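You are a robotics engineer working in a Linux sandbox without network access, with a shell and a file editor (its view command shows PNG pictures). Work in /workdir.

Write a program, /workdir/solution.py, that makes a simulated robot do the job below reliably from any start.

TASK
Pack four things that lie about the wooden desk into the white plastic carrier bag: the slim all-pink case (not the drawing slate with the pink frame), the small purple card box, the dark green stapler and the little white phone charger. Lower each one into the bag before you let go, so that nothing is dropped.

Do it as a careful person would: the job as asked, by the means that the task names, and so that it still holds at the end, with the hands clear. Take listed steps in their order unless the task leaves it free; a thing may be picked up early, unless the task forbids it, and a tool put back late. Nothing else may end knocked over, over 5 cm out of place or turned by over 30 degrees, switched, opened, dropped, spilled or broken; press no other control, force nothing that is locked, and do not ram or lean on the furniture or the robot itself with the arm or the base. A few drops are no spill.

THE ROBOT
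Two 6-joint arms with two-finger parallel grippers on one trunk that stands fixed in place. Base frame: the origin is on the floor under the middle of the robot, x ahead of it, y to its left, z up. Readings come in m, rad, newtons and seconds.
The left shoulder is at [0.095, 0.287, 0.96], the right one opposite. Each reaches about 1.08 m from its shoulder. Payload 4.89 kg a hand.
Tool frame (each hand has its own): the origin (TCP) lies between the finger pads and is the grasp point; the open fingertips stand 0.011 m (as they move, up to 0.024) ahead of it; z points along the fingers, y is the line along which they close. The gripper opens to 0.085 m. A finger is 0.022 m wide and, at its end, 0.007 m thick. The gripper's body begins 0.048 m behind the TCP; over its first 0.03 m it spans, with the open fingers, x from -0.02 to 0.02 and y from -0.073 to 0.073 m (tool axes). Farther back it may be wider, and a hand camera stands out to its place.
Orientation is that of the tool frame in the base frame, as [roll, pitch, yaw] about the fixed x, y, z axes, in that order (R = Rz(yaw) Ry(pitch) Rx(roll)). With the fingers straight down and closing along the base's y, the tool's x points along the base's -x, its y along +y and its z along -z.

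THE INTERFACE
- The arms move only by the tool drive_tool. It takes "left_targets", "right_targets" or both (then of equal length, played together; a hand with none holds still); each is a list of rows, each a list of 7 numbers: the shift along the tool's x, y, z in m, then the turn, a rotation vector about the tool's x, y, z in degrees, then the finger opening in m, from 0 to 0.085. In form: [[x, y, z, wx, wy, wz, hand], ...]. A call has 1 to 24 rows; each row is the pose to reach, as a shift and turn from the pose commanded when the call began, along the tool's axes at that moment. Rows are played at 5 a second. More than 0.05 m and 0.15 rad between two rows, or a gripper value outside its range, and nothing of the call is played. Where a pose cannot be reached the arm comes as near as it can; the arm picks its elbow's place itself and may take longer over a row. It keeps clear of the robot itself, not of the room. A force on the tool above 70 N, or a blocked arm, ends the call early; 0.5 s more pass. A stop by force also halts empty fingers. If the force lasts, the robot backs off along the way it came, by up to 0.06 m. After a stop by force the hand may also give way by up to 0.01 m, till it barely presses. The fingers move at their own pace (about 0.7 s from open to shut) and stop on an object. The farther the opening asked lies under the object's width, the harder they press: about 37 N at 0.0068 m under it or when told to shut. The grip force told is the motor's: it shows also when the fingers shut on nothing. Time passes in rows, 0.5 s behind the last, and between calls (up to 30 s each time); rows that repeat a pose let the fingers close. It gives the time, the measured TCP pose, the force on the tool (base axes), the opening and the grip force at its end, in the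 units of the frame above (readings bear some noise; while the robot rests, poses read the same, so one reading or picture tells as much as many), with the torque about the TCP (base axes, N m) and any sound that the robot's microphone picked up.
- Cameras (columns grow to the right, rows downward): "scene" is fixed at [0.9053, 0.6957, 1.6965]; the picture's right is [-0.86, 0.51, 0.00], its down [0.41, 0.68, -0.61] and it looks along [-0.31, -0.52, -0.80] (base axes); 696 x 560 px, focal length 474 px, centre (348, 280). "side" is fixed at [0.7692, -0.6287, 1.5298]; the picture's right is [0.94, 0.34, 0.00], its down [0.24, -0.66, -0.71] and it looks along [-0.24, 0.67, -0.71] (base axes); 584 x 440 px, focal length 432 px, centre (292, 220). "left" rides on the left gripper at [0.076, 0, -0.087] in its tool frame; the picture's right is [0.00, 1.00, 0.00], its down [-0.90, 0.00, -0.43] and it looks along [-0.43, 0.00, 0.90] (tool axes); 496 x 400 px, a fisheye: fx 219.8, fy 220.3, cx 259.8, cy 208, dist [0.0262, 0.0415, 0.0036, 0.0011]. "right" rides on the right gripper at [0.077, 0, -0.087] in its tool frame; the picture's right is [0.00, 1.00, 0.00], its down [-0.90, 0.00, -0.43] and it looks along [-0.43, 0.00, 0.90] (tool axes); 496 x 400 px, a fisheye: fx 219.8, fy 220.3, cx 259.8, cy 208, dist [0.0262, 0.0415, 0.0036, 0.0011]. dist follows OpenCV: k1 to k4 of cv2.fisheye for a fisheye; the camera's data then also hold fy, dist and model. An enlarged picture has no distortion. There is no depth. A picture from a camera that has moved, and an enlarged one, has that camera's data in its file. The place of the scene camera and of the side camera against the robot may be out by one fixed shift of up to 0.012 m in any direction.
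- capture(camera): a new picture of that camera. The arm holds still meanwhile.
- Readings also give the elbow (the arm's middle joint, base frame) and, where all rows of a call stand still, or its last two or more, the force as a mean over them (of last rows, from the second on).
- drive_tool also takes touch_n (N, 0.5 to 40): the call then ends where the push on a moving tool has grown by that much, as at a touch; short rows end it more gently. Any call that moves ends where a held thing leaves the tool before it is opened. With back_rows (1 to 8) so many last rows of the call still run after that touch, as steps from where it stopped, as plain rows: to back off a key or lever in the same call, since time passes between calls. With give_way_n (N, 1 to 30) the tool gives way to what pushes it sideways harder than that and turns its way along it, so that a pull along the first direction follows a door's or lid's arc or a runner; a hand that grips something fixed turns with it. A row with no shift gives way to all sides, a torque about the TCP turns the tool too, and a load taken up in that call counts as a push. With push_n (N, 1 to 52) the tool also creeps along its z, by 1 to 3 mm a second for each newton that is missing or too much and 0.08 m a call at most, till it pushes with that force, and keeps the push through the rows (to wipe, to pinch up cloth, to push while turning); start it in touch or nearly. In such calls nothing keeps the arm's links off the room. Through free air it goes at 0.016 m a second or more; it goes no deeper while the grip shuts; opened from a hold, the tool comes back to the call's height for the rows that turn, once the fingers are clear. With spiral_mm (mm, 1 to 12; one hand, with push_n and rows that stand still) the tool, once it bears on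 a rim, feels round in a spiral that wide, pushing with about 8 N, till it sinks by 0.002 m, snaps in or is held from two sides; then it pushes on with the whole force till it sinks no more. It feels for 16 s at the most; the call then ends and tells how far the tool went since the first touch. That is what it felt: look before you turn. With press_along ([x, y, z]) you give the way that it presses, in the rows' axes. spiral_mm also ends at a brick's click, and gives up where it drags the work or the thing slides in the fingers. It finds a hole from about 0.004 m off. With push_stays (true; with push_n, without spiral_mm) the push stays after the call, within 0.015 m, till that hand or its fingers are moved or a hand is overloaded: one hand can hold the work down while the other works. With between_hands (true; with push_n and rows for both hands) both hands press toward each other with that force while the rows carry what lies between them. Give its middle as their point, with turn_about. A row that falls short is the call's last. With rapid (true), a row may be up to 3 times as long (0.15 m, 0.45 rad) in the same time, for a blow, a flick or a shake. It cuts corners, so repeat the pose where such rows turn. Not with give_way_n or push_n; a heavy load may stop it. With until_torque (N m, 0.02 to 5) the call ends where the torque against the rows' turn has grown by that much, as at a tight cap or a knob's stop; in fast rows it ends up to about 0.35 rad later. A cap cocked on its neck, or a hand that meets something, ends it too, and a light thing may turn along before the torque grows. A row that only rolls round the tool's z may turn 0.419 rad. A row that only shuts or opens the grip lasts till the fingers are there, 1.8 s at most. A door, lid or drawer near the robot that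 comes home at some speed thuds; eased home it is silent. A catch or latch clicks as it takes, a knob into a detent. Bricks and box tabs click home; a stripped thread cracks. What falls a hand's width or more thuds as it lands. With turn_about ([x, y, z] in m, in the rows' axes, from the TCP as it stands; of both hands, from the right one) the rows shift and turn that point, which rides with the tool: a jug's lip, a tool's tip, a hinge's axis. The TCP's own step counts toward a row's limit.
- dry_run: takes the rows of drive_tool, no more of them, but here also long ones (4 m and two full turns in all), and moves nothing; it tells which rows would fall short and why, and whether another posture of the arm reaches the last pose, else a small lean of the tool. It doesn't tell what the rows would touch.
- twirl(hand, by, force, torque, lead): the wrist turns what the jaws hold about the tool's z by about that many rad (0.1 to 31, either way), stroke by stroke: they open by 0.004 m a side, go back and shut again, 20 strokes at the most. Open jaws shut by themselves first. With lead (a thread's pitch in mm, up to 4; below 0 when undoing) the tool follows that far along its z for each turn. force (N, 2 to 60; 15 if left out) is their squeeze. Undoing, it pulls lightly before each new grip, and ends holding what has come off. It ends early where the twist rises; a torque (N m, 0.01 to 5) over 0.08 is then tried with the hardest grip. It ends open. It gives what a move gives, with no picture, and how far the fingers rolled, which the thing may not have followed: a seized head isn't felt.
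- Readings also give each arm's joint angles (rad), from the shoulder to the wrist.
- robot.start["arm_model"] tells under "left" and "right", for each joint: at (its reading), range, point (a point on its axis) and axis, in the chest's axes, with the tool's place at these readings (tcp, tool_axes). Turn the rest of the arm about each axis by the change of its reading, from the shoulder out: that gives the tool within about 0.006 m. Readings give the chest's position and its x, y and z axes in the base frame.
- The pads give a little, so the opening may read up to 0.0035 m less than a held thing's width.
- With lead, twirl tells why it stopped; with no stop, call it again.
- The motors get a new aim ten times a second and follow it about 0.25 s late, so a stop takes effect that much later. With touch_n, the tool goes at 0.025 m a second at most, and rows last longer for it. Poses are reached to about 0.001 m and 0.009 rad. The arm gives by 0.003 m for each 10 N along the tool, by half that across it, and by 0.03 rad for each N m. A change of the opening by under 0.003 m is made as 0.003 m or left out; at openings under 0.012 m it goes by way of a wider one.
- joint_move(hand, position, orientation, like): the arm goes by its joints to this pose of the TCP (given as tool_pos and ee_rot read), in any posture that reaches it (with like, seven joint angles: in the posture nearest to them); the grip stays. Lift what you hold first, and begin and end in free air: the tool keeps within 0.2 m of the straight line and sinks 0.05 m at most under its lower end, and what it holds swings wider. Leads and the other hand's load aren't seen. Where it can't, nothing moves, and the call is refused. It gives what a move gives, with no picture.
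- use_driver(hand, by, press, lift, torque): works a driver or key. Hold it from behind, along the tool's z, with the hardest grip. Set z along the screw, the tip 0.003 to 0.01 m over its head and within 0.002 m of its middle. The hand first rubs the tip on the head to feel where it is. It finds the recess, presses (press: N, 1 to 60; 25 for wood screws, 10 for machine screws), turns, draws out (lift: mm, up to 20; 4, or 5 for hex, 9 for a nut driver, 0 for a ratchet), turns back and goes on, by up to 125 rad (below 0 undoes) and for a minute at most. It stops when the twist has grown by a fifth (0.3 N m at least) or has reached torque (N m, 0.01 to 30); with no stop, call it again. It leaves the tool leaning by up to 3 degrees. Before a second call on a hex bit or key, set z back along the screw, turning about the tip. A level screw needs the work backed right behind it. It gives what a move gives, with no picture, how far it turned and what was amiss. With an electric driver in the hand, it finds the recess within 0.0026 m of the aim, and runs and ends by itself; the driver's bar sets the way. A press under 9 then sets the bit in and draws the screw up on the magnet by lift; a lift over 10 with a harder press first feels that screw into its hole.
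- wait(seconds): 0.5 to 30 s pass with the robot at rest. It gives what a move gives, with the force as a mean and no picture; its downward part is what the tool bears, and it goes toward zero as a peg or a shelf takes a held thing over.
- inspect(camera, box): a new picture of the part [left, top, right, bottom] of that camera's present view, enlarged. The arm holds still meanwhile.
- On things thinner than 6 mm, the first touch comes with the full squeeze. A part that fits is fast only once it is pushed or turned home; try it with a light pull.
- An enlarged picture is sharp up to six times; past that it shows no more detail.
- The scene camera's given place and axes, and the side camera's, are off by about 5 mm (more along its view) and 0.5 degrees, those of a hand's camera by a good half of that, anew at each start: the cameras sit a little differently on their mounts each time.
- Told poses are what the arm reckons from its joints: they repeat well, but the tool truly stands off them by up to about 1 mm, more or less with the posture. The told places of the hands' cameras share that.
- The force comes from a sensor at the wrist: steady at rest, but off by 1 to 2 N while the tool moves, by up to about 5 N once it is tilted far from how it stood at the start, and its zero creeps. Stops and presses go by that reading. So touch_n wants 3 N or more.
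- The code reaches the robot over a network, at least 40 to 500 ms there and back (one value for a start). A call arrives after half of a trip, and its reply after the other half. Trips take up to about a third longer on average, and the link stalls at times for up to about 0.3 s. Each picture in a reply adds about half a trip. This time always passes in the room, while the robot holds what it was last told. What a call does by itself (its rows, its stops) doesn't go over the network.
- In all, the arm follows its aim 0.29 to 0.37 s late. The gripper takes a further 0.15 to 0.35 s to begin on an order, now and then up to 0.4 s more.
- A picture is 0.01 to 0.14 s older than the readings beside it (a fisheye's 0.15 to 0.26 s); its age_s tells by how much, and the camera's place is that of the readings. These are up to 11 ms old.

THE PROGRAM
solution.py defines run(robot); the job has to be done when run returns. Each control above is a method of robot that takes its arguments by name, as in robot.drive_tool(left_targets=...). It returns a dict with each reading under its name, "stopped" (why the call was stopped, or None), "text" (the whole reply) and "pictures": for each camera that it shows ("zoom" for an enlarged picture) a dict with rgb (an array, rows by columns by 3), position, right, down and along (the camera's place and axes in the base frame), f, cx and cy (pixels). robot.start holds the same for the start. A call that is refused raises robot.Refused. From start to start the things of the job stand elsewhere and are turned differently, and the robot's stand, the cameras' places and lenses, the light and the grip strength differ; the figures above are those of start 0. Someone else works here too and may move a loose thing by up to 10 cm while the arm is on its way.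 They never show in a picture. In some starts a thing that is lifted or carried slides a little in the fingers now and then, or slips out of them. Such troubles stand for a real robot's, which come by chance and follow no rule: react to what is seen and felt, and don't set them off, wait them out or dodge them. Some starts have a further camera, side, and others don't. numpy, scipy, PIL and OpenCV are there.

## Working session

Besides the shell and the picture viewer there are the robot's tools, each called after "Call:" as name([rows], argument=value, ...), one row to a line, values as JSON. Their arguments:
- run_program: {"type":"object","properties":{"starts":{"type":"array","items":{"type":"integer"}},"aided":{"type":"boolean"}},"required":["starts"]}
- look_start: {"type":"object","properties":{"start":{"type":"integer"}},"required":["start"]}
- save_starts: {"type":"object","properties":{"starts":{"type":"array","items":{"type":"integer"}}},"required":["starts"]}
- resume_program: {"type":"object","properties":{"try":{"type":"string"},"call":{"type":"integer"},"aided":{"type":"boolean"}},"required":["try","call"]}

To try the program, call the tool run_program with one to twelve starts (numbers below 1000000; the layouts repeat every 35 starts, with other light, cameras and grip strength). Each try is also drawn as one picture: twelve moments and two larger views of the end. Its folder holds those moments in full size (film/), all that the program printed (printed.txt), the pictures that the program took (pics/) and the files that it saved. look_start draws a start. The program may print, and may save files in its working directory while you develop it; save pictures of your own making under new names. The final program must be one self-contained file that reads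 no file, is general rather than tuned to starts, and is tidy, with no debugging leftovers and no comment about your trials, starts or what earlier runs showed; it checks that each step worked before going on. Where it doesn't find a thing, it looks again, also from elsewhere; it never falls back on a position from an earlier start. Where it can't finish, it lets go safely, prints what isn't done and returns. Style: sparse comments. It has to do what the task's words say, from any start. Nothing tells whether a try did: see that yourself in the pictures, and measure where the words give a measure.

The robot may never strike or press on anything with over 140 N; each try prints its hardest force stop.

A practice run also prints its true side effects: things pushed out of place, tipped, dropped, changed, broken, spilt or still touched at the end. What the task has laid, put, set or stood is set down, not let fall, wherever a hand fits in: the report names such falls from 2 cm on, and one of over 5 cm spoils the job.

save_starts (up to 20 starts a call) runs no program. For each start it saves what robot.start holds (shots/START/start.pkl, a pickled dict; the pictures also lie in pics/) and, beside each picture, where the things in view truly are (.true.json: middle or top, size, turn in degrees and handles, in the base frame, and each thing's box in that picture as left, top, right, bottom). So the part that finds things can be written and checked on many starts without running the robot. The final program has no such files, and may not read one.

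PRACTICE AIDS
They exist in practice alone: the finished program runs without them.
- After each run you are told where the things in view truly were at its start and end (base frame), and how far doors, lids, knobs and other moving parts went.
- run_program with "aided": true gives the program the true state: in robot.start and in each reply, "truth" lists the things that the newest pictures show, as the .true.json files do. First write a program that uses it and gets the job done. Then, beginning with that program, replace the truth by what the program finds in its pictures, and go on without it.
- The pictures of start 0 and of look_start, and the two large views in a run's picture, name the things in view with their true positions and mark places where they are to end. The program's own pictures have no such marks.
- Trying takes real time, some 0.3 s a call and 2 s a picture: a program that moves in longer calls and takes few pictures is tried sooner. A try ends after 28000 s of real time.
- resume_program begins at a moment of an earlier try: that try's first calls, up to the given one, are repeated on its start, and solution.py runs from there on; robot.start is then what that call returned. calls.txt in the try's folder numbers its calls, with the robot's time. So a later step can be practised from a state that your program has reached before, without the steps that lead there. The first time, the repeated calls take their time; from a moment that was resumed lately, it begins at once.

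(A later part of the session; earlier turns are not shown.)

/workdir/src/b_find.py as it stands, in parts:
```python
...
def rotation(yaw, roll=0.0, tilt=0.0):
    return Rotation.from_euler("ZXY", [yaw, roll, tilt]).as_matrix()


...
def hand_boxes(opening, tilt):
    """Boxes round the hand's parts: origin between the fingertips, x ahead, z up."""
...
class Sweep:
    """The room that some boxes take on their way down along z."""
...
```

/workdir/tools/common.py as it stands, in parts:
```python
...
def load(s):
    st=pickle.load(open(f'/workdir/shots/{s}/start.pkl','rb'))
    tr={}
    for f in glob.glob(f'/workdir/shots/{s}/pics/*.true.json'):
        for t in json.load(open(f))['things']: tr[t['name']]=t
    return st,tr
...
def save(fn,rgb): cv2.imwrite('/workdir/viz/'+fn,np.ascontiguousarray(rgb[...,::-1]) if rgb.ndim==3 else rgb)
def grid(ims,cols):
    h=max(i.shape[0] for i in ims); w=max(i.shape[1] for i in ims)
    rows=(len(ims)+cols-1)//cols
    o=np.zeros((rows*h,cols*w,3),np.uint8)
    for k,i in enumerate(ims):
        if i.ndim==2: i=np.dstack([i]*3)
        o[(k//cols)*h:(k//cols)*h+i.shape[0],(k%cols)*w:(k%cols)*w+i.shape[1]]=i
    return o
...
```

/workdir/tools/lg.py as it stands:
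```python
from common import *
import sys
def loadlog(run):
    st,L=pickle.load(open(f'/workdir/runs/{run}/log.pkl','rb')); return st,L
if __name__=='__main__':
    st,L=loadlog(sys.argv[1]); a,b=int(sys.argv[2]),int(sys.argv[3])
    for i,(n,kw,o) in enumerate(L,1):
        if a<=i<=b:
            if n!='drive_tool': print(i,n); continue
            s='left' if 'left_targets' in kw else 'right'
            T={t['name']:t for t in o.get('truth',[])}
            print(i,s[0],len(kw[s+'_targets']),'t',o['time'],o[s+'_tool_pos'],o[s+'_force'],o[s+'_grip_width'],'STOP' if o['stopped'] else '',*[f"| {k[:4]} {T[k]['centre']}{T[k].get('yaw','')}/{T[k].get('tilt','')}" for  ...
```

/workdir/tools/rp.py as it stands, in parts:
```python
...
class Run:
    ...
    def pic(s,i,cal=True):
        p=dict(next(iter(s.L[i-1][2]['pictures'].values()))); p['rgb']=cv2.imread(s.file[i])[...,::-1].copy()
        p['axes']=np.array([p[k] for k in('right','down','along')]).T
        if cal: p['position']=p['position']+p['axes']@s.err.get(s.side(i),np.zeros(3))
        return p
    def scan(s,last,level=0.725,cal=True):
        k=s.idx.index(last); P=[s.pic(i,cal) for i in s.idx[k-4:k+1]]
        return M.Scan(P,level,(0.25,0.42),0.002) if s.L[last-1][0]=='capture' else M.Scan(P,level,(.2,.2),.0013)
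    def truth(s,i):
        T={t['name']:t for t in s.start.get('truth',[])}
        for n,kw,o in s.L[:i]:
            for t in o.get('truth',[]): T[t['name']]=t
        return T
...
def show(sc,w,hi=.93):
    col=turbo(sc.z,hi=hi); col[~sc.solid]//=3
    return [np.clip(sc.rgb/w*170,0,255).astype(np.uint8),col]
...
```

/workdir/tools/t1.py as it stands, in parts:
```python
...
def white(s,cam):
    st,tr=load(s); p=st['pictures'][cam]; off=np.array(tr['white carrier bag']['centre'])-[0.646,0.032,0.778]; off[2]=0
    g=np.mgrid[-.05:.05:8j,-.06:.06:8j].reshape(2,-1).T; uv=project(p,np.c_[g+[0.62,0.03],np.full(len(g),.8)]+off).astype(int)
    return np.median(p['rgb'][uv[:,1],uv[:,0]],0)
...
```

View /workdir/viz/a.png

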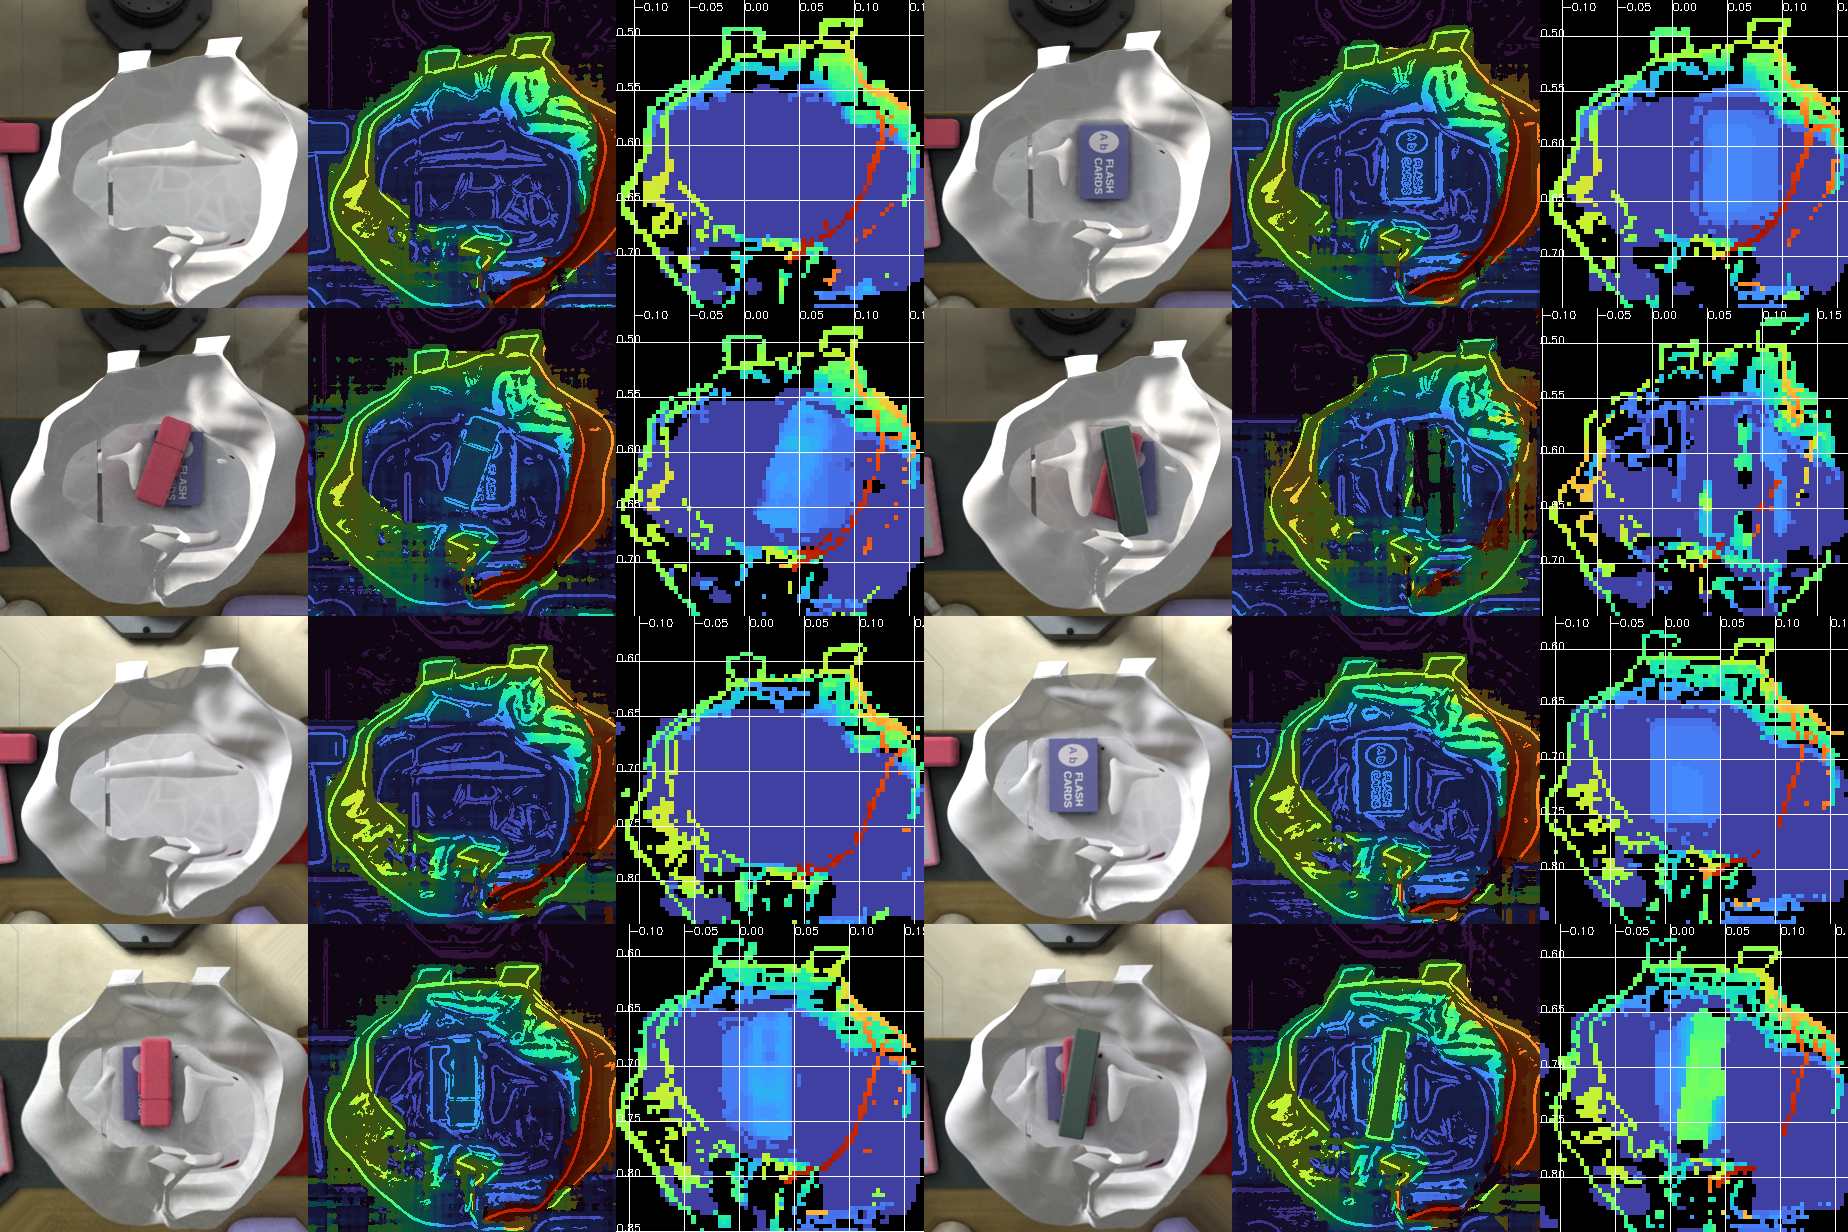

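View /workdir/runs/008_start33/film.png

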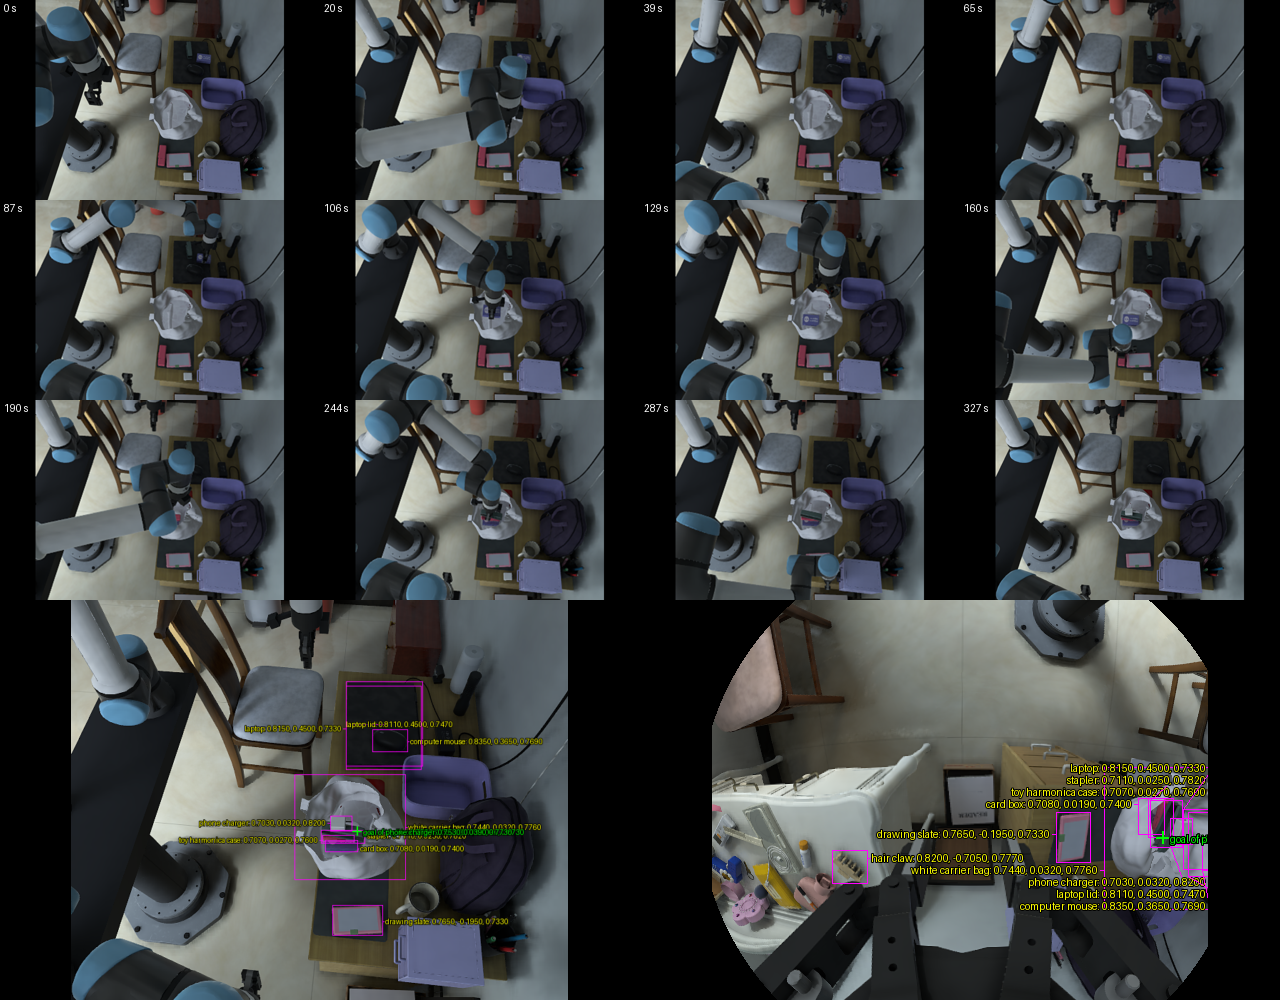

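```bash
cd /workdir/tools; python - <<'E'
from lg import *
st,L=loadlog('008_start0')
last=None
for i,(n,kw,o) in enumerate(L,1):
    T={t['name']:t for t in o.get('truth',[])}
    if i>70 and 'card box' in T and n!='drive_tool' or (i>70 and 'card box' in T and i%3==0):
        s=' '.join(f"| {k[:4]} {T[k]['centre']}{T[k].get('yaw','')}/{T[k].get('tilt','')}" for k in('white carrier bag','card box','toy harmonica case','stapler') if k in T)
        if s!=last: print(i,n[:5],o.get('time'),s)
        last=s
E
grep -n "choose\|place\|STOP" ../runs/008_start0/printed.txt | cut -c1-300
```

```text
71 captu None | whit [0.646, 0.032, 0.778]/ | card [0.616, 0.009, 0.965]0.0/11 | toy  [0.578, -0.18, 0.738]-90.0/0 | stap [0.626, 0.407, 0.762]106.0/0
72 drive 131.8 | whit [0.646, 0.032, 0.778]/ | card [0.615, 0.031, 0.858]0.0/12 | toy  [0.578, -0.18, 0.738]-90.0/0 | stap [0.626, 0.407, 0.762]106.0/0
75 captu None | whit [0.646, 0.032, 0.778]/ | card [0.616, 0.054, 0.745]0.0/11 | toy  [0.578, -0.18, 0.738]-90.0/0 | stap [0.626, 0.407, 0.762]106.0/0
78 drive 149.2 | whit [0.646, 0.032, 0.777]/ | card [0.616, 0.055, 0.74]0.0/0 | toy  [0.578, -0.18, 0.738]-90.0/0 | stap [0.626, 0.407, 0.762]106.0/0
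108 drive 201.2 | whit [0.646, 0.032, 0.777]/ | card [0.616, 0.055, 0.74]0.0/0 | toy  [0.578, -0.18, 0.963]-90.0/0 | stap [0.626, 0.407, 0.762]106.0/0
111 captu None | whit [0.646, 0.032, 0.777]/ | card [0.616, 0.055, 0.74]0.0/0 | toy  [0.596, 0.004, 0.964]161.0/11 | stap [0.626, 0.407, 0.762]106.0/0
114 drive 221.8 | whit [0.646, 0.033, 0.777]/ | card [0.618, 0.06, 0.74]-1.0/0 | toy  [0.61, 0.044, 0.763]161.0/11 | stap [0.626, 0.407, 0.762]106.0/0
117 drive 226.4 | whit [0.646, 0.033, 0.777]/ | card [0.618, 0.061, 0.74]-2.0/0 | toy  [0.611, 0.044, 0.76]160.0/0 | stap [0.626, 0.407, 0.762]106.0/0
147 drive 279.2 | whit [0.646, 0.033, 0.777]/ | card [0.618, 0.061, 0.74]-2.0/0 | toy  [0.611, 0.044, 0.76]160.0/0 | stap [0.626, 0.407, 0.782]105.0/1
150 drive 287.5 | whit [0.646, 0.033, 0.777]/ | card [0.618, 0.061, 0.74]-2.0/0 | toy  [0.611, 0.044, 0.76]160.0/0 | stap [0.616, 0.022, 0.963]-170.0/6
153 drive 297.8 | whit [0.646, 0.033, 0.777]/ | card [0.618, 0.061, 0.74]-2.0/0 | toy  [0.611, 0.044, 0.76]160.0/0 | stap [0.612, 0.038, 0.794]-171.0/6
155 captu None | whit [0.646, 0.033, 0.777]/ | card [0.618, 0.061, 0.74]-2.0/0 | toy  [0.611, 0.044, 0.76]160.0/1 | stap [0.612, 0.039, 0.783]-171.0/6
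156 drive 302.9 | whit [0.646, 0.033, 0.777]/ | card [0.618, 0.063, 0.74]-2.0/0 | toy  [0.611, 0.046, 0.76]160.0/0 | stap [0.613, 0.04, 0.782]-170.0/0
159 drive 310.6 | whit [0.645, 0.043, 0.777]/ | card [0.622, 0.076, 0.74]-1.0/0 | toy  [0.615, 0.06, 0.76]161.0/0 | stap [0.618, 0.058, 0.782]-171.0/0
160 inspe None | whit [0.645, 0.043, 0.777]/ | card [0.622, 0.077, 0.74]-1.0/0 | toy  [0.615, 0.06, 0.76]161.0/0 | stap [0.618, 0.059, 0.782]-171.0/0
162 inspe None | whit [0.645, 0.045, 0.777]/ | card [0.624, 0.081, 0.74]1.0/0 | toy  [0.618, 0.064, 0.76]162.0/0 | stap [0.621, 0.064, 0.782]-171.0/0
164 inspe None | whit [0.645, 0.045, 0.776]/ | card [0.626, 0.083, 0.74]2.0/0 | toy  [0.62, 0.066, 0.76]163.0/0 | stap [0.624, 0.067, 0.782]-170.0/0
165 drive 317.6 | whit [0.645, 0.046, 0.776]/ | card [0.627, 0.083, 0.74]2.0/0 | toy  [0.621, 0.066, 0.76]164.0/0 | stap [0.626, 0.069, 0.782]-170.0/0
166 inspe None | whit [0.646, 0.046, 0.776]/ | card [0.627, 0.083, 0.74]2.0/0 | toy  [0.621, 0.066, 0.76]164.0/0 | stap [0.626, 0.069, 0.782]-170.0/0
168 inspe None | whit [0.646, 0.046, 0.776]/ | card [0.627, 0.084, 0.74]2.0/0 | toy  [0.621, 0.067, 0.76]164.0/0 | stap [0.627, 0.07, 0.782]-169.0/0
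171 inspe None | whit [0.646, 0.046, 0.776]/ | card [0.628, 0.085, 0.74]3.0/0 | toy  [0.622, 0.068, 0.76]164.0/0 | stap [0.628, 0.071, 0.782]-169.0/0
194 captu None | whit [0.646, 0.046, 0.776]/ | card [0.63, 0.086, 0.74]3.0/1 | toy  [0.625, 0.068, 0.76]165.0/1 | stap [0.632, 0.072, 0.782]-168.0/1
195 drive 375.5 | whit [0.625, 0.045, 0.761]/ | card [0.628, 0.085, 0.74]1.0/0 | toy  [0.622, 0.068, 0.76]163.0/0 | stap [0.63, 0.072, 0.782]-170.0/0
198 drive 383.0 | whit [0.626, 0.046, 0.759]/ | card [0.628, 0.086, 0.74]2.0/0 | toy  [0.623, 0.069, 0.76]164.0/0 | stap [0.633, 0.075, 0.782]-169.0/0
199 inspe None | whit [0.626, 0.046, 0.759]/ | card [0.628, 0.086, 0.74]2.0/0 | toy  [0.623, 0.069, 0.76]164.0/0 | stap [0.634, 0.075, 0.782]-169.0/0
201 inspe None | whit [0.626, 0.046, 0.759]/ | card [0.628, 0.086, 0.74]3.0/0 | toy  [0.623, 0.069, 0.76]164.0/0 | stap [0.634, 0.075, 0.782]-168.0/0
203 inspe None | whit [0.626, 0.046, 0.759]/ | card [0.628, 0.086, 0.74]3.0/0 | toy  [0.623, 0.069, 0.76]165.0/0 | stap [0.635, 0.075, 0.782]-168.0/0
207 inspe None | whit [0.626, 0.045, 0.759]/ | card [0.628, 0.086, 0.74]3.0/0 | toy  [0.623, 0.069, 0.76]165.0/0 | stap [0.636, 0.075, 0.782]-167.0/0
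12:[59-59 t=93 cpu=4.9] choose grasp yaw -0.30 tilt 0.0 open 0.070 tips [0.0, 0.0, 0.003] cost 1.5 | spot [0.615, 0.055, 0.741] yaw 0.00 roll 0.2 cost 0.2 clr {'wall': {'+y': 17, '-y': 16, 'body': 32, 'box': 21, 'cam': 19, 'obj': 12}}
15:  [74] STOP stopped in row 13 (left hand): the force on the tool changed by as much as was asked; the commanded pose now lies on the row's line, as far along as t {'left_tool_pos': [0.6152, 0.0523, 0.7557], 'left_force': [-0.5, 0.4, 0.5], 'left_grip_width': 0.0599, 'left_gripper_force': 36.1}
16:[67-78 t=149 cpu=0.1] place True expected touch at [0.6154, 0.0504, 0.762] TRUE [0.616, 0.055, 0.74] yaw 0.0 tilt 0 z [0.73, 0.75] 
23:[99-99 t=177 cpu=1.9] choose grasp yaw 1.57 tilt 0.0 open 0.055 tips [0.028, 0.0, 0.003] cost 2.8 | spot [0.611, 0.043, 0.756] yaw -0.34 roll 0.2 cost 5.0 clr {'wall': {'+y': 14, '-y': 13, 'body': 35, 'box': 33, 'cam': 36, 'obj': 17}}
26:  [114] STOP stopped in row 14 (right hand): the force on the tool changed by as much as was asked; the commanded pose now lies on the row's line, as far along as  {'right_tool_pos': [0.6362, 0.0308, 0.7765], 'right_force': [-0.7, -0.6, 2.8], 'right_grip_width': 0.0361, 'right_gripper_force': 37.
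27:[107-118 t=230 cpu=0.1] place True expected touch at [0.6355, 0.0284, 0.7812] TRUE [0.611, 0.044, 0.76] yaw 160.0 tilt 0 z [0.75, 0.77] 
34:[139-139 t=258 cpu=2.6] choose grasp yaw -1.29 tilt -0.1 open 0.046 tips [0.0, 0.0, 0.0171] cost 1.6 | spot [0.611, 0.041, 0.764] yaw 0.17 roll 0.1 cost 7.0 clr {'wall': {'+y': 16, '-y': 31, 'body': 45, 'box': 33, 'cam': 51, 'obj': 15}, 'cont': {'+y': 92, '-y': 92, 'body': 93, 'box': 71, 'cam': 1
37:  [154] STOP stopped in row 9 (left hand): the force on the tool changed by as much as was asked; the commanded pose now lies on the row's line, as far along as th {'left_tool_pos': [0.6095, 0.0359, 0.8091], 'left_force': [-0.6, -1.0, 0.9], 'left_grip_width': 0.0269, 'left_gripper_force': 37.2}
38:[147-158 t=309 cpu=0.1] place True expected touch at [0.6096, 0.0365, 0.8053] TRUE [0.616, 0.054, 0.782] yaw -171.0 tilt 0 z [0.77, 0.794] 
45:[179-179 t=337 cpu=2.1] choose grasp yaw 0.10 tilt -0.1 open 0.050 tips [0.0, 0.0, 0.0041] cost 15.8 | spot [0.588, 0.009, 0.74] yaw 0.51 roll -0.3 cost 74.5 clr {'wall': {'+y': 2, '-y': 0, 'body': 18, 'box': 41, 'cam': 8, 'obj': 5}, 'cont': {'+y': 0, '-y': 13, 'body': 35, 'box': 27, 'cam': 62, '
48:  [193] STOP stopped in row 8 (right hand): the force on the tool changed by as much as was asked; the commanded pose now lies on the row's line, as far along as t {'right_tool_pos': [0.5701, 0.0339, 0.8415], 'right_force': [-0.4, 0.4, 1.9], 'right_grip_width': 0.0339, 'right_gripper_force': 36.8
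49:[187-197 t=380 cpu=0.1] place True expected touch at [0.5817, 0.0146, 0.7655] TRUE [0.124, 0.382, 0.011] yaw -49.0 tilt 0 z [0.0, 0.022] 
```

```bash
cd /workdir/tools; cat > t5.py <<'E'
from rp import *
W=np.load('walls.npy')
def table(name,L,w,tips,tilt,z,yaws,ys,xr=(.585,.66)):
    ends=np.array([L/2,w/2,0]); tips=np.array(tips)
    sh=M.Sweep(M.hand_boxes(w+.008,tilt)); so=M.Sweep([(-ends-tips,ends-tips)])
    out=[]
    for y in ys:
        best=[]
        for yaw in yaws:
            for roll in np.arange(-4,5)*.1:
                F=M.rotation(yaw,roll); xs=np.arange(*xr,.004); O=np.c_[xs,np.full(len(xs),y),np.full(len(xs),z+abs(np.sin(roll))*w/2)]+F@tips
                P=W[W[:,2]>z+.02]; q=(P[None]-O[:,None])@F
                idx=np.ravel_multi_index(tuple(np.moveaxis(((q-sh.LOW)/sh.CELL).astype(int).clip(0,sh.SHAPE-1),-1,0)),sh.SHAPE)
                dh=np.sort(sh.gap[idx],1)[:,2]; do=np.sort(so.gap[idx],1)[:,2]; d=np.minimum(dh,do)-.008*abs(roll); k=d.argmax()
                best.append((d[k],dh[k],do[k],xs[k],yaw,roll))
        b=max(best); out.append(f'{y:.2f}:{b[1]*1000:.0f}/{b[2]*1000:.0f}({b[3]:.3f},{b[4]:.1f},{b[5]:.1f})')
    print(name,'z',z,'off',tips[0],'tilt',tilt,'\n   ',' '.join(out))
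Y=np.arange(-5,6)*.15; ys=[-.03,-.02,-.01,0,.06,.07,.08]
for off in (-.028,-.014,0,.014,.028):
    for tilt in (-.2,0,.2): table('case',.105,.039,[off,0,.003],tilt,.729,Y,ys)
table('card',.09,.06,[0,0,.003],0,.729,Y,[-.02,-.01,0,.01,.05,.06,.07,.08])
table('card',.09,.06,[-.021,0,.003],0,.729,Y,[-.02,-.01,0,.01,.05,.06,.07,.08])
Y=np.arange(-14,15)*.15
table('charger',.056,.034,[0,0,.003],0,.729,Y,[-.06,-.05,-.04,-.03,-.02,.09,.1,.11,.12],(.57,.66))
E
python t5.py
```

```text
case z 0.729 off -0.028 tilt -0.2 
    -0.03:0/0(0.585,0.8,0.0) -0.02:0/2(0.585,-0.8,0.0) -0.01:0/2(0.585,-0.4,0.0) 0.00:0/0(0.585,0.8,0.0) 0.06:3/4(0.605,0.8,0.2) 0.07:0/0(0.585,0.8,0.0) 0.08:0/0(0.585,0.8,0.0)
case z 0.729 off -0.028 tilt 0 
    -0.03:5/7(0.613,0.0,-0.4) -0.02:7/7(0.625,0.3,-0.4) -0.01:10/11(0.625,0.4,-0.4) 0.00:10/12(0.613,0.1,-0.2) 0.06:7/8(0.613,0.4,0.3) 0.07:4/5(0.629,-0.1,0.2) 0.08:3/6(0.633,-0.1,0.3)
case z 0.729 off -0.028 tilt 0.2 
    -0.03:3/4(0.613,0.1,-0.4) -0.02:7/7(0.613,0.0,-0.3) -0.01:10/10(0.609,-0.3,-0.2) 0.00:10/10(0.609,-0.1,-0.1) 0.06:8/8(0.625,0.0,0.2) 0.07:11/6(0.629,-0.1,0.3) 0.08:8/6(0.633,-0.3,0.3)
case z 0.729 off -0.014 tilt -0.2 
    -0.03:0/0(0.585,0.8,0.0) -0.02:0/2(0.585,-0.8,0.0) -0.01:0/3(0.585,-0.6,0.0) 0.00:0/0(0.585,0.8,0.0) 0.06:0/0(0.585,0.8,0.0) 0.07:0/0(0.585,0.8,0.0) 0.08:0/0(0.585,0.8,0.0)
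case z 0.729 off -0.014 tilt 0 
    -0.03:5/7(0.617,0.1,-0.4) -0.02:9/10(0.617,0.3,-0.4) -0.01:11/12(0.625,0.6,-0.4) 0.00:13/13(0.617,0.6,-0.3) 0.06:9/12(0.621,0.0,0.3) 0.07:5/7(0.621,0.1,0.2) 0.08:6/5(0.633,-0.1,0.3)
case z 0.729 off -0.014 tilt 0.2 
    -0.03:0/0(0.585,0.8,0.0) -0.02:7/8(0.617,0.8,-0.4) -0.01:7/7(0.613,0.8,-0.3) 0.00:10/10(0.617,0.8,-0.3) 0.06:10/10(0.629,-0.8,0.4) 0.07:8/6(0.629,-0.4,0.4) 0.08:6/5(0.633,-0.4,0.3)
case z 0.729 off 0.0 tilt -0.2 
    -0.03:0/0(0.585,0.8,0.0) -0.02:0/2(0.585,-0.8,0.0) -0.01:3/10(0.629,0.8,-0.4) 0.00:3/6(0.613,0.8,-0.2) 0.06:0/1(0.585,0.8,0.0) 0.07:0/0(0.585,0.8,0.0) 0.08:0/0(0.585,0.8,0.0)
case z 0.729 off 0.0 tilt 0 
    -0.03:3/6(0.617,0.8,-0.4) -0.02:9/9(0.617,0.8,-0.4) -0.01:10/12(0.621,0.8,-0.4) 0.00:12/14(0.617,0.6,-0.3) 0.06:11/11(0.617,0.1,0.2) 0.07:11/6(0.617,0.1,0.3) 0.08:7/6(0.633,-0.3,0.3)
case z 0.729 off 0.0 tilt 0.2 
    -0.03:0/0(0.585,0.8,0.0) -0.02:7/9(0.617,0.8,-0.4) -0.01:7/7(0.613,0.8,-0.3) 0.00:6/6(0.609,0.6,-0.2) 0.06:9/9(0.629,-0.8,0.3) 0.07:9/6(0.633,-0.8,0.3) 0.08:3/4(0.637,-0.8,0.3)
case z 0.729 off 0.014 tilt -0.2 
    -0.03:0/0(0.585,0.8,0.0) -0.02:0/2(0.585,-0.8,0.0) -0.01:3/5(0.601,-0.8,-0.1) 0.00:4/5(0.613,-0.6,-0.1) 0.06:3/3(0.633,-0.1,0.2) 0.07:2/3(0.629,0.0,0.2) 0.08:3/3(0.629,0.0,0.3)
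case z 0.729 off 0.014 tilt 0 
    -0.03:3/5(0.617,0.8,-0.4) -0.02:9/7(0.617,0.8,-0.4) -0.01:10/7(0.613,0.8,-0.3) 0.00:7/9(0.605,-0.1,-0.1) 0.06:7/7(0.625,-0.4,0.2) 0.07:7/6(0.629,-0.3,0.4) 0.08:5/5(0.633,-0.4,0.3)
case z 0.729 off 0.014 tilt 0.2 
    -0.03:0/0(0.585,0.8,0.0) -0.02:4/5(0.613,0.8,-0.4) -0.01:2/2(0.605,0.8,-0.2) 0.00:4/2(0.605,0.8,-0.2) 0.06:6/5(0.621,-0.4,0.3) 0.07:4/6(0.629,-0.4,0.4) 0.08:0/0(0.585,0.8,0.0)
case z 0.729 off 0.028 tilt -0.2 
    -0.03:0/0(0.585,0.8,0.0) -0.02:0/2(0.585,-0.8,0.0) -0.01:3/8(0.589,-0.8,-0.2) 0.00:5/8(0.609,-0.4,-0.1) 0.06:6/7(0.625,-0.1,0.2) 0.07:7/6(0.629,-0.1,0.3) 0.08:4/4(0.633,-0.1,0.4)
case z 0.729 off 0.028 tilt 0 
    -0.03:0/0(0.585,0.8,0.0) -0.02:7/5(0.613,0.8,-0.4) -0.01:7/4(0.609,0.8,-0.3) 0.00:5/3(0.593,-0.1,-0.1) 0.06:10/8(0.625,-0.4,0.3) 0.07:9/6(0.629,-0.4,0.4) 0.08:6/4(0.633,-0.4,0.4)
case z 0.729 off 0.028 tilt 0.2 
    -0.03:0/0(0.585,0.8,0.0) -0.02:0/2(0.585,-0.8,0.0) -0.01:0/2(0.585,-0.6,0.0) 0.00:2/0(0.585,0.8,0.0) 0.06:2/0(0.585,-0.8,0.0) 0.07:0/0(0.585,0.8,0.0) 0.08:0/0(0.585,0.8,0.0)
card z 0.729 off 0.0 tilt 0 
    -0.02:7/6(0.605,0.0,-0.3) -0.01:9/11(0.609,0.0,-0.2) 0.00:10/12(0.609,-0.6,-0.1) 0.01:11/11(0.617,-0.6,0.0) 0.05:12/15(0.625,-0.1,0.2) 0.06:12/14(0.629,-0.1,0.3) 0.07:12/11(0.629,-0.3,0.3) 0.08:13/14(0.633,-0.3,0.4)
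card z 0.729 off -0.021 tilt 0 
    -0.02:7/12(0.613,0.1,-0.4) -0.01:10/13(0.617,0.1,-0.3) 0.00:12/13(0.617,0.1,-0.2) 0.01:13/14(0.621,0.3,-0.2) 0.05:11/10(0.629,0.0,0.2) 0.06:10/10(0.629,0.0,0.3) 0.07:9/8(0.629,0.0,0.3) 0.08:8/8(0.633,0.0,0.4)
charger z 0.729 off 0.0 tilt 0 
    -0.06:0/0(0.570,2.1,0.0) -0.05:0/0(0.570,2.1,0.0) -0.04:0/0(0.570,2.1,0.0) -0.03:6/13(0.602,0.4,-0.4) -0.02:11/21(0.610,0.6,-0.4) 0.09:12/26(0.630,-0.1,0.4) 0.10:7/18(0.626,-0.1,0.4) 0.11:0/0(0.570,2.1,0.0) 0.12:0/0(0.570,2.1,0.0)
```

```bash
cd /workdir/tools; cat common.py; cat > t6.py <<'E'
from rp import *
ims=[]
for name in ('008_start0','008_start33'):
    r=Run(name)
    T=r.truth(99); print({k:v for k,v in T['drawing slate'].items()}); print(T['toy harmonica case'])
    sc=r.scan(99); w=r.white['right']
    c=[cv2.resize(x[90:220,80:230],None,fx=3.2,fy=3.2,interpolation=cv2.INTER_CUBIC) for x in show(sc,w,.77)]
    ims+=c
    for i in (102,111): ims.append(r.pic(i)['rgb'])
save('a.png',grid(ims,4))
E
python t6.py; python - <<'E'
import json,glob
for s in range(35):
    T={}
    for f in glob.glob(f'/workdir/shots/{s}/pics/*.true.json'):
        d=json.load(open(f)); d=d if isinstance(d,list) else d.get('things',d)
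        for t in d: T[t['name']]=t
    a=T.get('toy harmonica case');b=T.get('drawing slate');c=T.get('phone charger')
    print(s,a['centre'],a.get('yaw'),b['centre'],b.get('yaw'),c and (c['centre'],c.get('yaw')))
E
```

```text
import pickle, json, glob, os, numpy as np, cv2
def load(s):
    st=pickle.load(open(f'/workdir/shots/{s}/start.pkl','rb'))
    tr={}
    for f in glob.glob(f'/workdir/shots/{s}/pics/*.true.json'):
        for t in json.load(open(f))['things']: tr[t['name']]=t
    return st,tr
def starts():
    return sorted(int(d) for d in os.listdir('/workdir/shots'))
def save(fn,rgb): cv2.imwrite('/workdir/viz/'+fn,np.ascontiguousarray(rgb[...,::-1]) if rgb.ndim==3 else rgb)
def grid(ims,cols):
    h=max(i.shape[0] for i in ims); w=max(i.shape[1] for i in ims)
    rows=(len(ims)+cols-1)//cols
    o=np.zeros((rows*h,cols*w,3),np.uint8)
    for k,i in enumerate(ims):
        if i.ndim==2: i=np.dstack([i]*3)
        o[(k//cols)*h:(k//cols)*h+i.shape[0],(k%cols)*w:(k%cols)*w+i.shape[1]]=i
    return o
def project(pic,P):
    P=np.asarray(P,float); d=P-np.asarray(pic['position'])
    x=d@np.asarray(pic['right']); y=d@np.asarray(pic['down']); z=d@np.asarray(pic['along'])
    if pic.get('model')=='fisheye':
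        r=np.hypot(x,y)+1e-12; t=np.arctan2(r,z); k=pic['dist']
        td=t*(1+k[0]*t**2+k[1]*t**4+k[2]*t**6+k[3]*t**8)
        return np.stack([pic['f']*td*x/r+pic['cx'],pic['fy']*td*y/r+pic['cy']],-1)
    z=np.maximum(z,1e-6)
    return np.stack([pic['f']*x/z+pic['cx'],pic.get('fy',pic['f'])*y/z+pic['cy']],-1)
def ray(pic,uv):
    uv=np.asarray(uv,float)
    x=(uv[...,0]-pic['cx'])/pic['f']; y=(uv[...,1]-pic['cy'])/pic.get('fy',pic['f'])
    if pic.get('model')=='fisheye':
        td=np.hypot(x,y)+1e-12; t=td.copy(); k=pic['dist']
        for _ in range(20): t=t-(t*(1+k[0]*t**2+k[1]*t**4+k[2]*t**6+k[3]*t**8)-td)/(1+3*k[0]*t**2+5*k[1]*t**4+7*k[2]*t**6+9*k[3]*t**8)
        x,y,z=x/td*np.sin(t),y/td*np.sin(t),np.cos(t)
    else: z=np.ones_like(x)
    d=x[...,None]*np.asarray(pic['right'])+y[...,None]*np.asarray(pic['down'])+z[...,None]*np.asarray(pic['along'])
    return d/np.linalg.norm(d,axis=-1,keepdims=True)
def onz(pic,uv,z):
    d=ray(pic,uv); p=np.asarray(pic['position'])
    return p+d*((z-p[2])/d[...,2])[...,None]
def tri(obs):
    A=np.zeros((3,3)); b=np.zeros(3)
    for pic,uv in obs:
        d=ray(pic,np.array(uv,float)); M=np.eye(3)-np.outer(d,d); A+=M; b+=M@np.asarray(pic['position'])
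    return np.linalg.solve(A,b)
def ortho(pic,x0,x1,y0,y1,z,res=0.001,gridl=0.05):
    X,Y=np.meshgrid(np.arange(x0,x1,res),np.arange(y0,y1,res),indexing='ij')
    uv=project(pic,np.dstack([X,Y,np.full_like(X,z)])).astype(np.float32)
    im=cv2.remap(pic['rgb'],uv[...,0]-.5,uv[...,1]-.5,cv2.INTER_LINEAR)
    if gridl:
        ov=im.copy()
        for x in np.arange(np.ceil(x0/gridl)*gridl,x1,gridl):
            r=int(round((x-x0)/res)); cv2.line(ov,(0,r),(im.shape[1],r),(255,255,0),1); cv2.putText(im,f'{x:.2f}',(0,r),0,0.4,(255,255,0)); cv2.putText(ov,f'{x:.2f}',(0,r),0,0.4,(255,255,0))
        for y in np.arange(np.ceil(y0/gridl)*gridl,y1,gridl):
            c=int(round((y-y0)/res)); cv2.line(ov,(c,0),(c,im.shape[0]),(255,255,0),1); cv2.putText(im,f'{y:.2f}',(c,10),0,0.4,(255,255,0)); cv2.putText(ov,f'{y:.2f}',(c,10),0,0.4,(255,255,0))
        im=cv2.addWeighted(im,0.75,ov,0.25,0)
    return im
def lp(fn):
    p=json.load(open(fn[:-4]+'.json')); p['rgb']=cv2.imread(fn)[...,::-1].copy(); return p
{'name': 'drawing slate', 'centre': [0.665, -0.195, 0.733], 'size': [0.07, 0.125, 0.011], 'yaw': -82.0, 'tilt': 0, 'foot_top_z': [0.728, 0.739]}
{'name': 'toy harmonica case', 'centre': [0.578, -0.18, 0.738], 'size': [0.105, 0.039, 0.02], 'yaw': -90.0, 'tilt': 0, 'foot_top_z': [0.728, 0.748]}
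{'name': 'drawing slate', 'centre': [0.765, -0.195, 0.733], 'size': [0.07, 0.125, 0.011], 'yaw': -82.0, 'tilt': 0, 'foot_top_z': [0.728, 0.739]}
{'name': 'toy harmonica case', 'centre': [0.678, -0.18, 0.738], 'size': [0.105, 0.039, 0.02], 'yaw': -90.0, 'tilt': 0, 'foot_top_z': [0.728, 0.748]}Traceback (most recent call last):
  File "/workdir/tools/t6.py", line 9, in <module>
    for i in (102,111): ims.append(r.pic(i)['rgb'])
                                   ~~~~~^^^
  File "/workdir/tools/rp.py", line 20, in pic
    p=dict(next(iter(s.L[i-1][2]['pictures'].values()))); p['rgb']=cv2.imread(s.file[i])[...,::-1].copy()
           ~~~~^^^^^^^^^^^^^^^^^^^^^^^^^^^^^^^^^^^^^^^^
StopIteration
Traceback (most recent call last):
  File "<stdin>", line 8, in <module>
TypeError: 'NoneType' object is not subscriptable
```

View /workdir/viz/a.png

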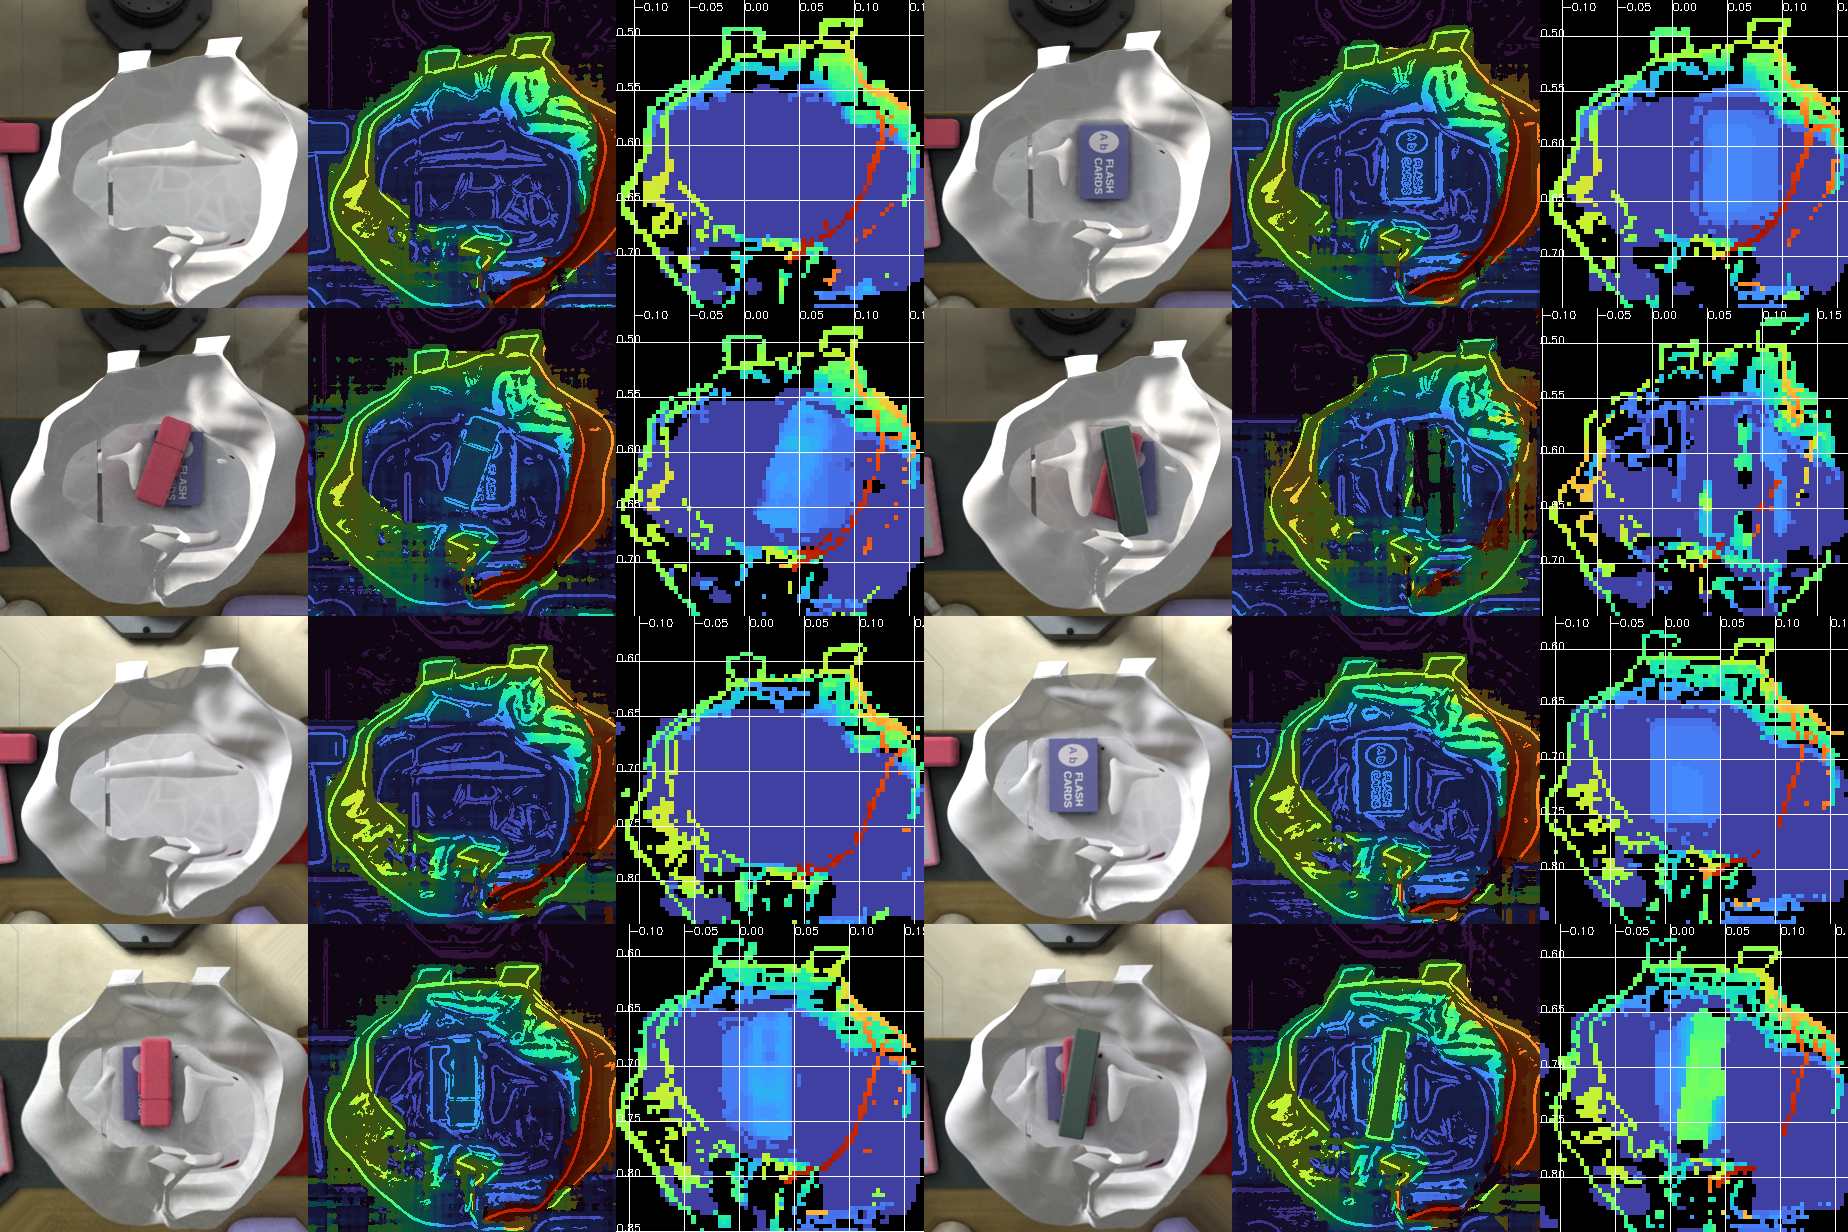

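```bash
cd /workdir/tools; cat > t6.py <<'E'
from rp import *
ims=[]
for name in ('008_start0','008_start33'):
    r=Run(name)
    sc=r.scan(99); w=r.white['right']
    c=[cv2.resize(x[90:220,80:230],None,fx=3.2,fy=3.2,interpolation=cv2.INTER_CUBIC) for x in show(sc,w,.77)]
    ims+=c
    caps=[i for i in r.idx if r.L[i-1][0]=='capture' and i>100]
    print(caps)
    for i in caps[:2]: ims.append(r.pic(i)['rgb'])
save('a.png',grid(ims,4))
for s in range(35):
    st,T=load(s)
    a=T.get('toy harmonica case');b=T.get('drawing slate');c=T.get('phone charger')
    print(s,*[x and (x['centre'],x.get('yaw')) for x in (a,b,c)])
E
python t6.py
```

```text
[102, 111, 115, 142, 151, 155, 182, 191, 194]
[102, 112, 116, 143, 152, 156, 183, 192, 196]
0 ([0.578, -0.18, 0.738], -90.0) None ([0.723, -0.269, 0.736], -85.0)
1 ([0.678, -0.18, 0.738], -90.0) None ([0.766, -0.281, 0.736], 98.0)
2 ([0.678, -0.18, 0.738], -90.0) None ([0.823, -0.269, 0.736], -85.0)
3 ([0.578, -0.13, 0.738], -90.0) None ([0.723, -0.219, 0.736], -85.0)
4 ([0.628, -0.13, 0.738], -90.0) None ([0.643, -0.225, 0.736], -101.0)
5 ([0.628, -0.18, 0.738], -90.0) None ([0.773, -0.269, 0.736], -85.0)
6 ([0.628, -0.18, 0.738], -90.0) None ([0.645, -0.278, 0.736], 95.0)
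7 ([0.628, -0.18, 0.738], -90.0) None ([0.72, -0.282, 0.736], -90.0)
8 ([0.628, -0.18, 0.738], -90.0) None ([0.773, -0.269, 0.736], -85.0)
9 ([0.628, -0.18, 0.738], -90.0) None ([0.773, -0.269, 0.736], -85.0)
10 ([0.578, -0.18, 0.738], -90.0) ([0.665, -0.195, 0.733], -82.0) ([0.645, -0.281, 0.736], -71.0)
11 ([0.578, -0.18, 0.738], -90.0) ([0.665, -0.195, 0.733], -82.0) ([0.723, -0.269, 0.736], -85.0)
12 ([0.628, -0.13, 0.738], -90.0) None ([0.773, -0.219, 0.736], -85.0)
13 ([0.628, -0.18, 0.738], -90.0) None ([0.773, -0.269, 0.736], -85.0)
14 ([0.578, -0.18, 0.738], -90.0) ([0.665, -0.195, 0.733], -82.0) ([0.715, -0.28, 0.736], -116.0)
15 ([0.628, -0.13, 0.738], -90.0) None ([0.773, -0.219, 0.736], -85.0)
16 ([0.628, -0.18, 0.738], -90.0) None ([0.629, -0.282, 0.736], -82.0)
17 ([0.578, -0.18, 0.738], -90.0) ([0.665, -0.195, 0.733], -82.0) ([0.657, -0.283, 0.736], 77.0)
18 ([0.678, -0.18, 0.738], -90.0) None ([0.823, -0.269, 0.736], -85.0)
19 ([0.578, -0.18, 0.738], -90.0) None ([0.723, -0.269, 0.736], -85.0)
20 ([0.678, -0.18, 0.738], -90.0) None ([0.691, -0.28, 0.736], 120.0)
21 ([0.628, -0.18, 0.738], -90.0) ([0.715, -0.195, 0.733], -82.0) ([0.773, -0.269, 0.736], -85.0)
22 ([0.578, -0.18, 0.738], -90.0) ([0.665, -0.195, 0.733], -82.0) ([0.672, -0.281, 0.736], 66.0)
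23 ([0.628, -0.18, 0.738], -90.0) None ([0.773, -0.269, 0.736], -85.0)
24 ([0.578, -0.18, 0.738], -90.0) ([0.665, -0.195, 0.733], -82.0) ([0.639, -0.284, 0.736], -84.0)
25 ([0.628, -0.18, 0.738], -90.0) None ([0.773, -0.269, 0.736], -85.0)
26 ([0.628, -0.13, 0.738], -90.0) None ([0.773, -0.219, 0.736], -85.0)
27 ([0.628, -0.18, 0.738], -90.0) None ([0.773, -0.269, 0.736], -85.0)
28 ([0.678, -0.18, 0.738], -90.0) None ([0.823, -0.269, 0.736], -85.0)
29 ([0.628, -0.18, 0.738], -90.0) None ([0.773, -0.269, 0.736], -85.0)
30 ([0.628, -0.18, 0.738], -90.0) None ([0.773, -0.269, 0.736], -85.0)
31 ([0.678, -0.18, 0.738], -90.0) None ([0.823, -0.269, 0.736], -85.0)
32 ([0.628, -0.18, 0.738], -90.0) None ([0.773, -0.269, 0.736], -85.0)
33 ([0.678, -0.18, 0.738], -90.0) None ([0.823, -0.269, 0.736], -85.0)
34 ([0.578, -0.13, 0.738], -90.0) None ([0.723, -0.219, 0.736], -85.0)
```

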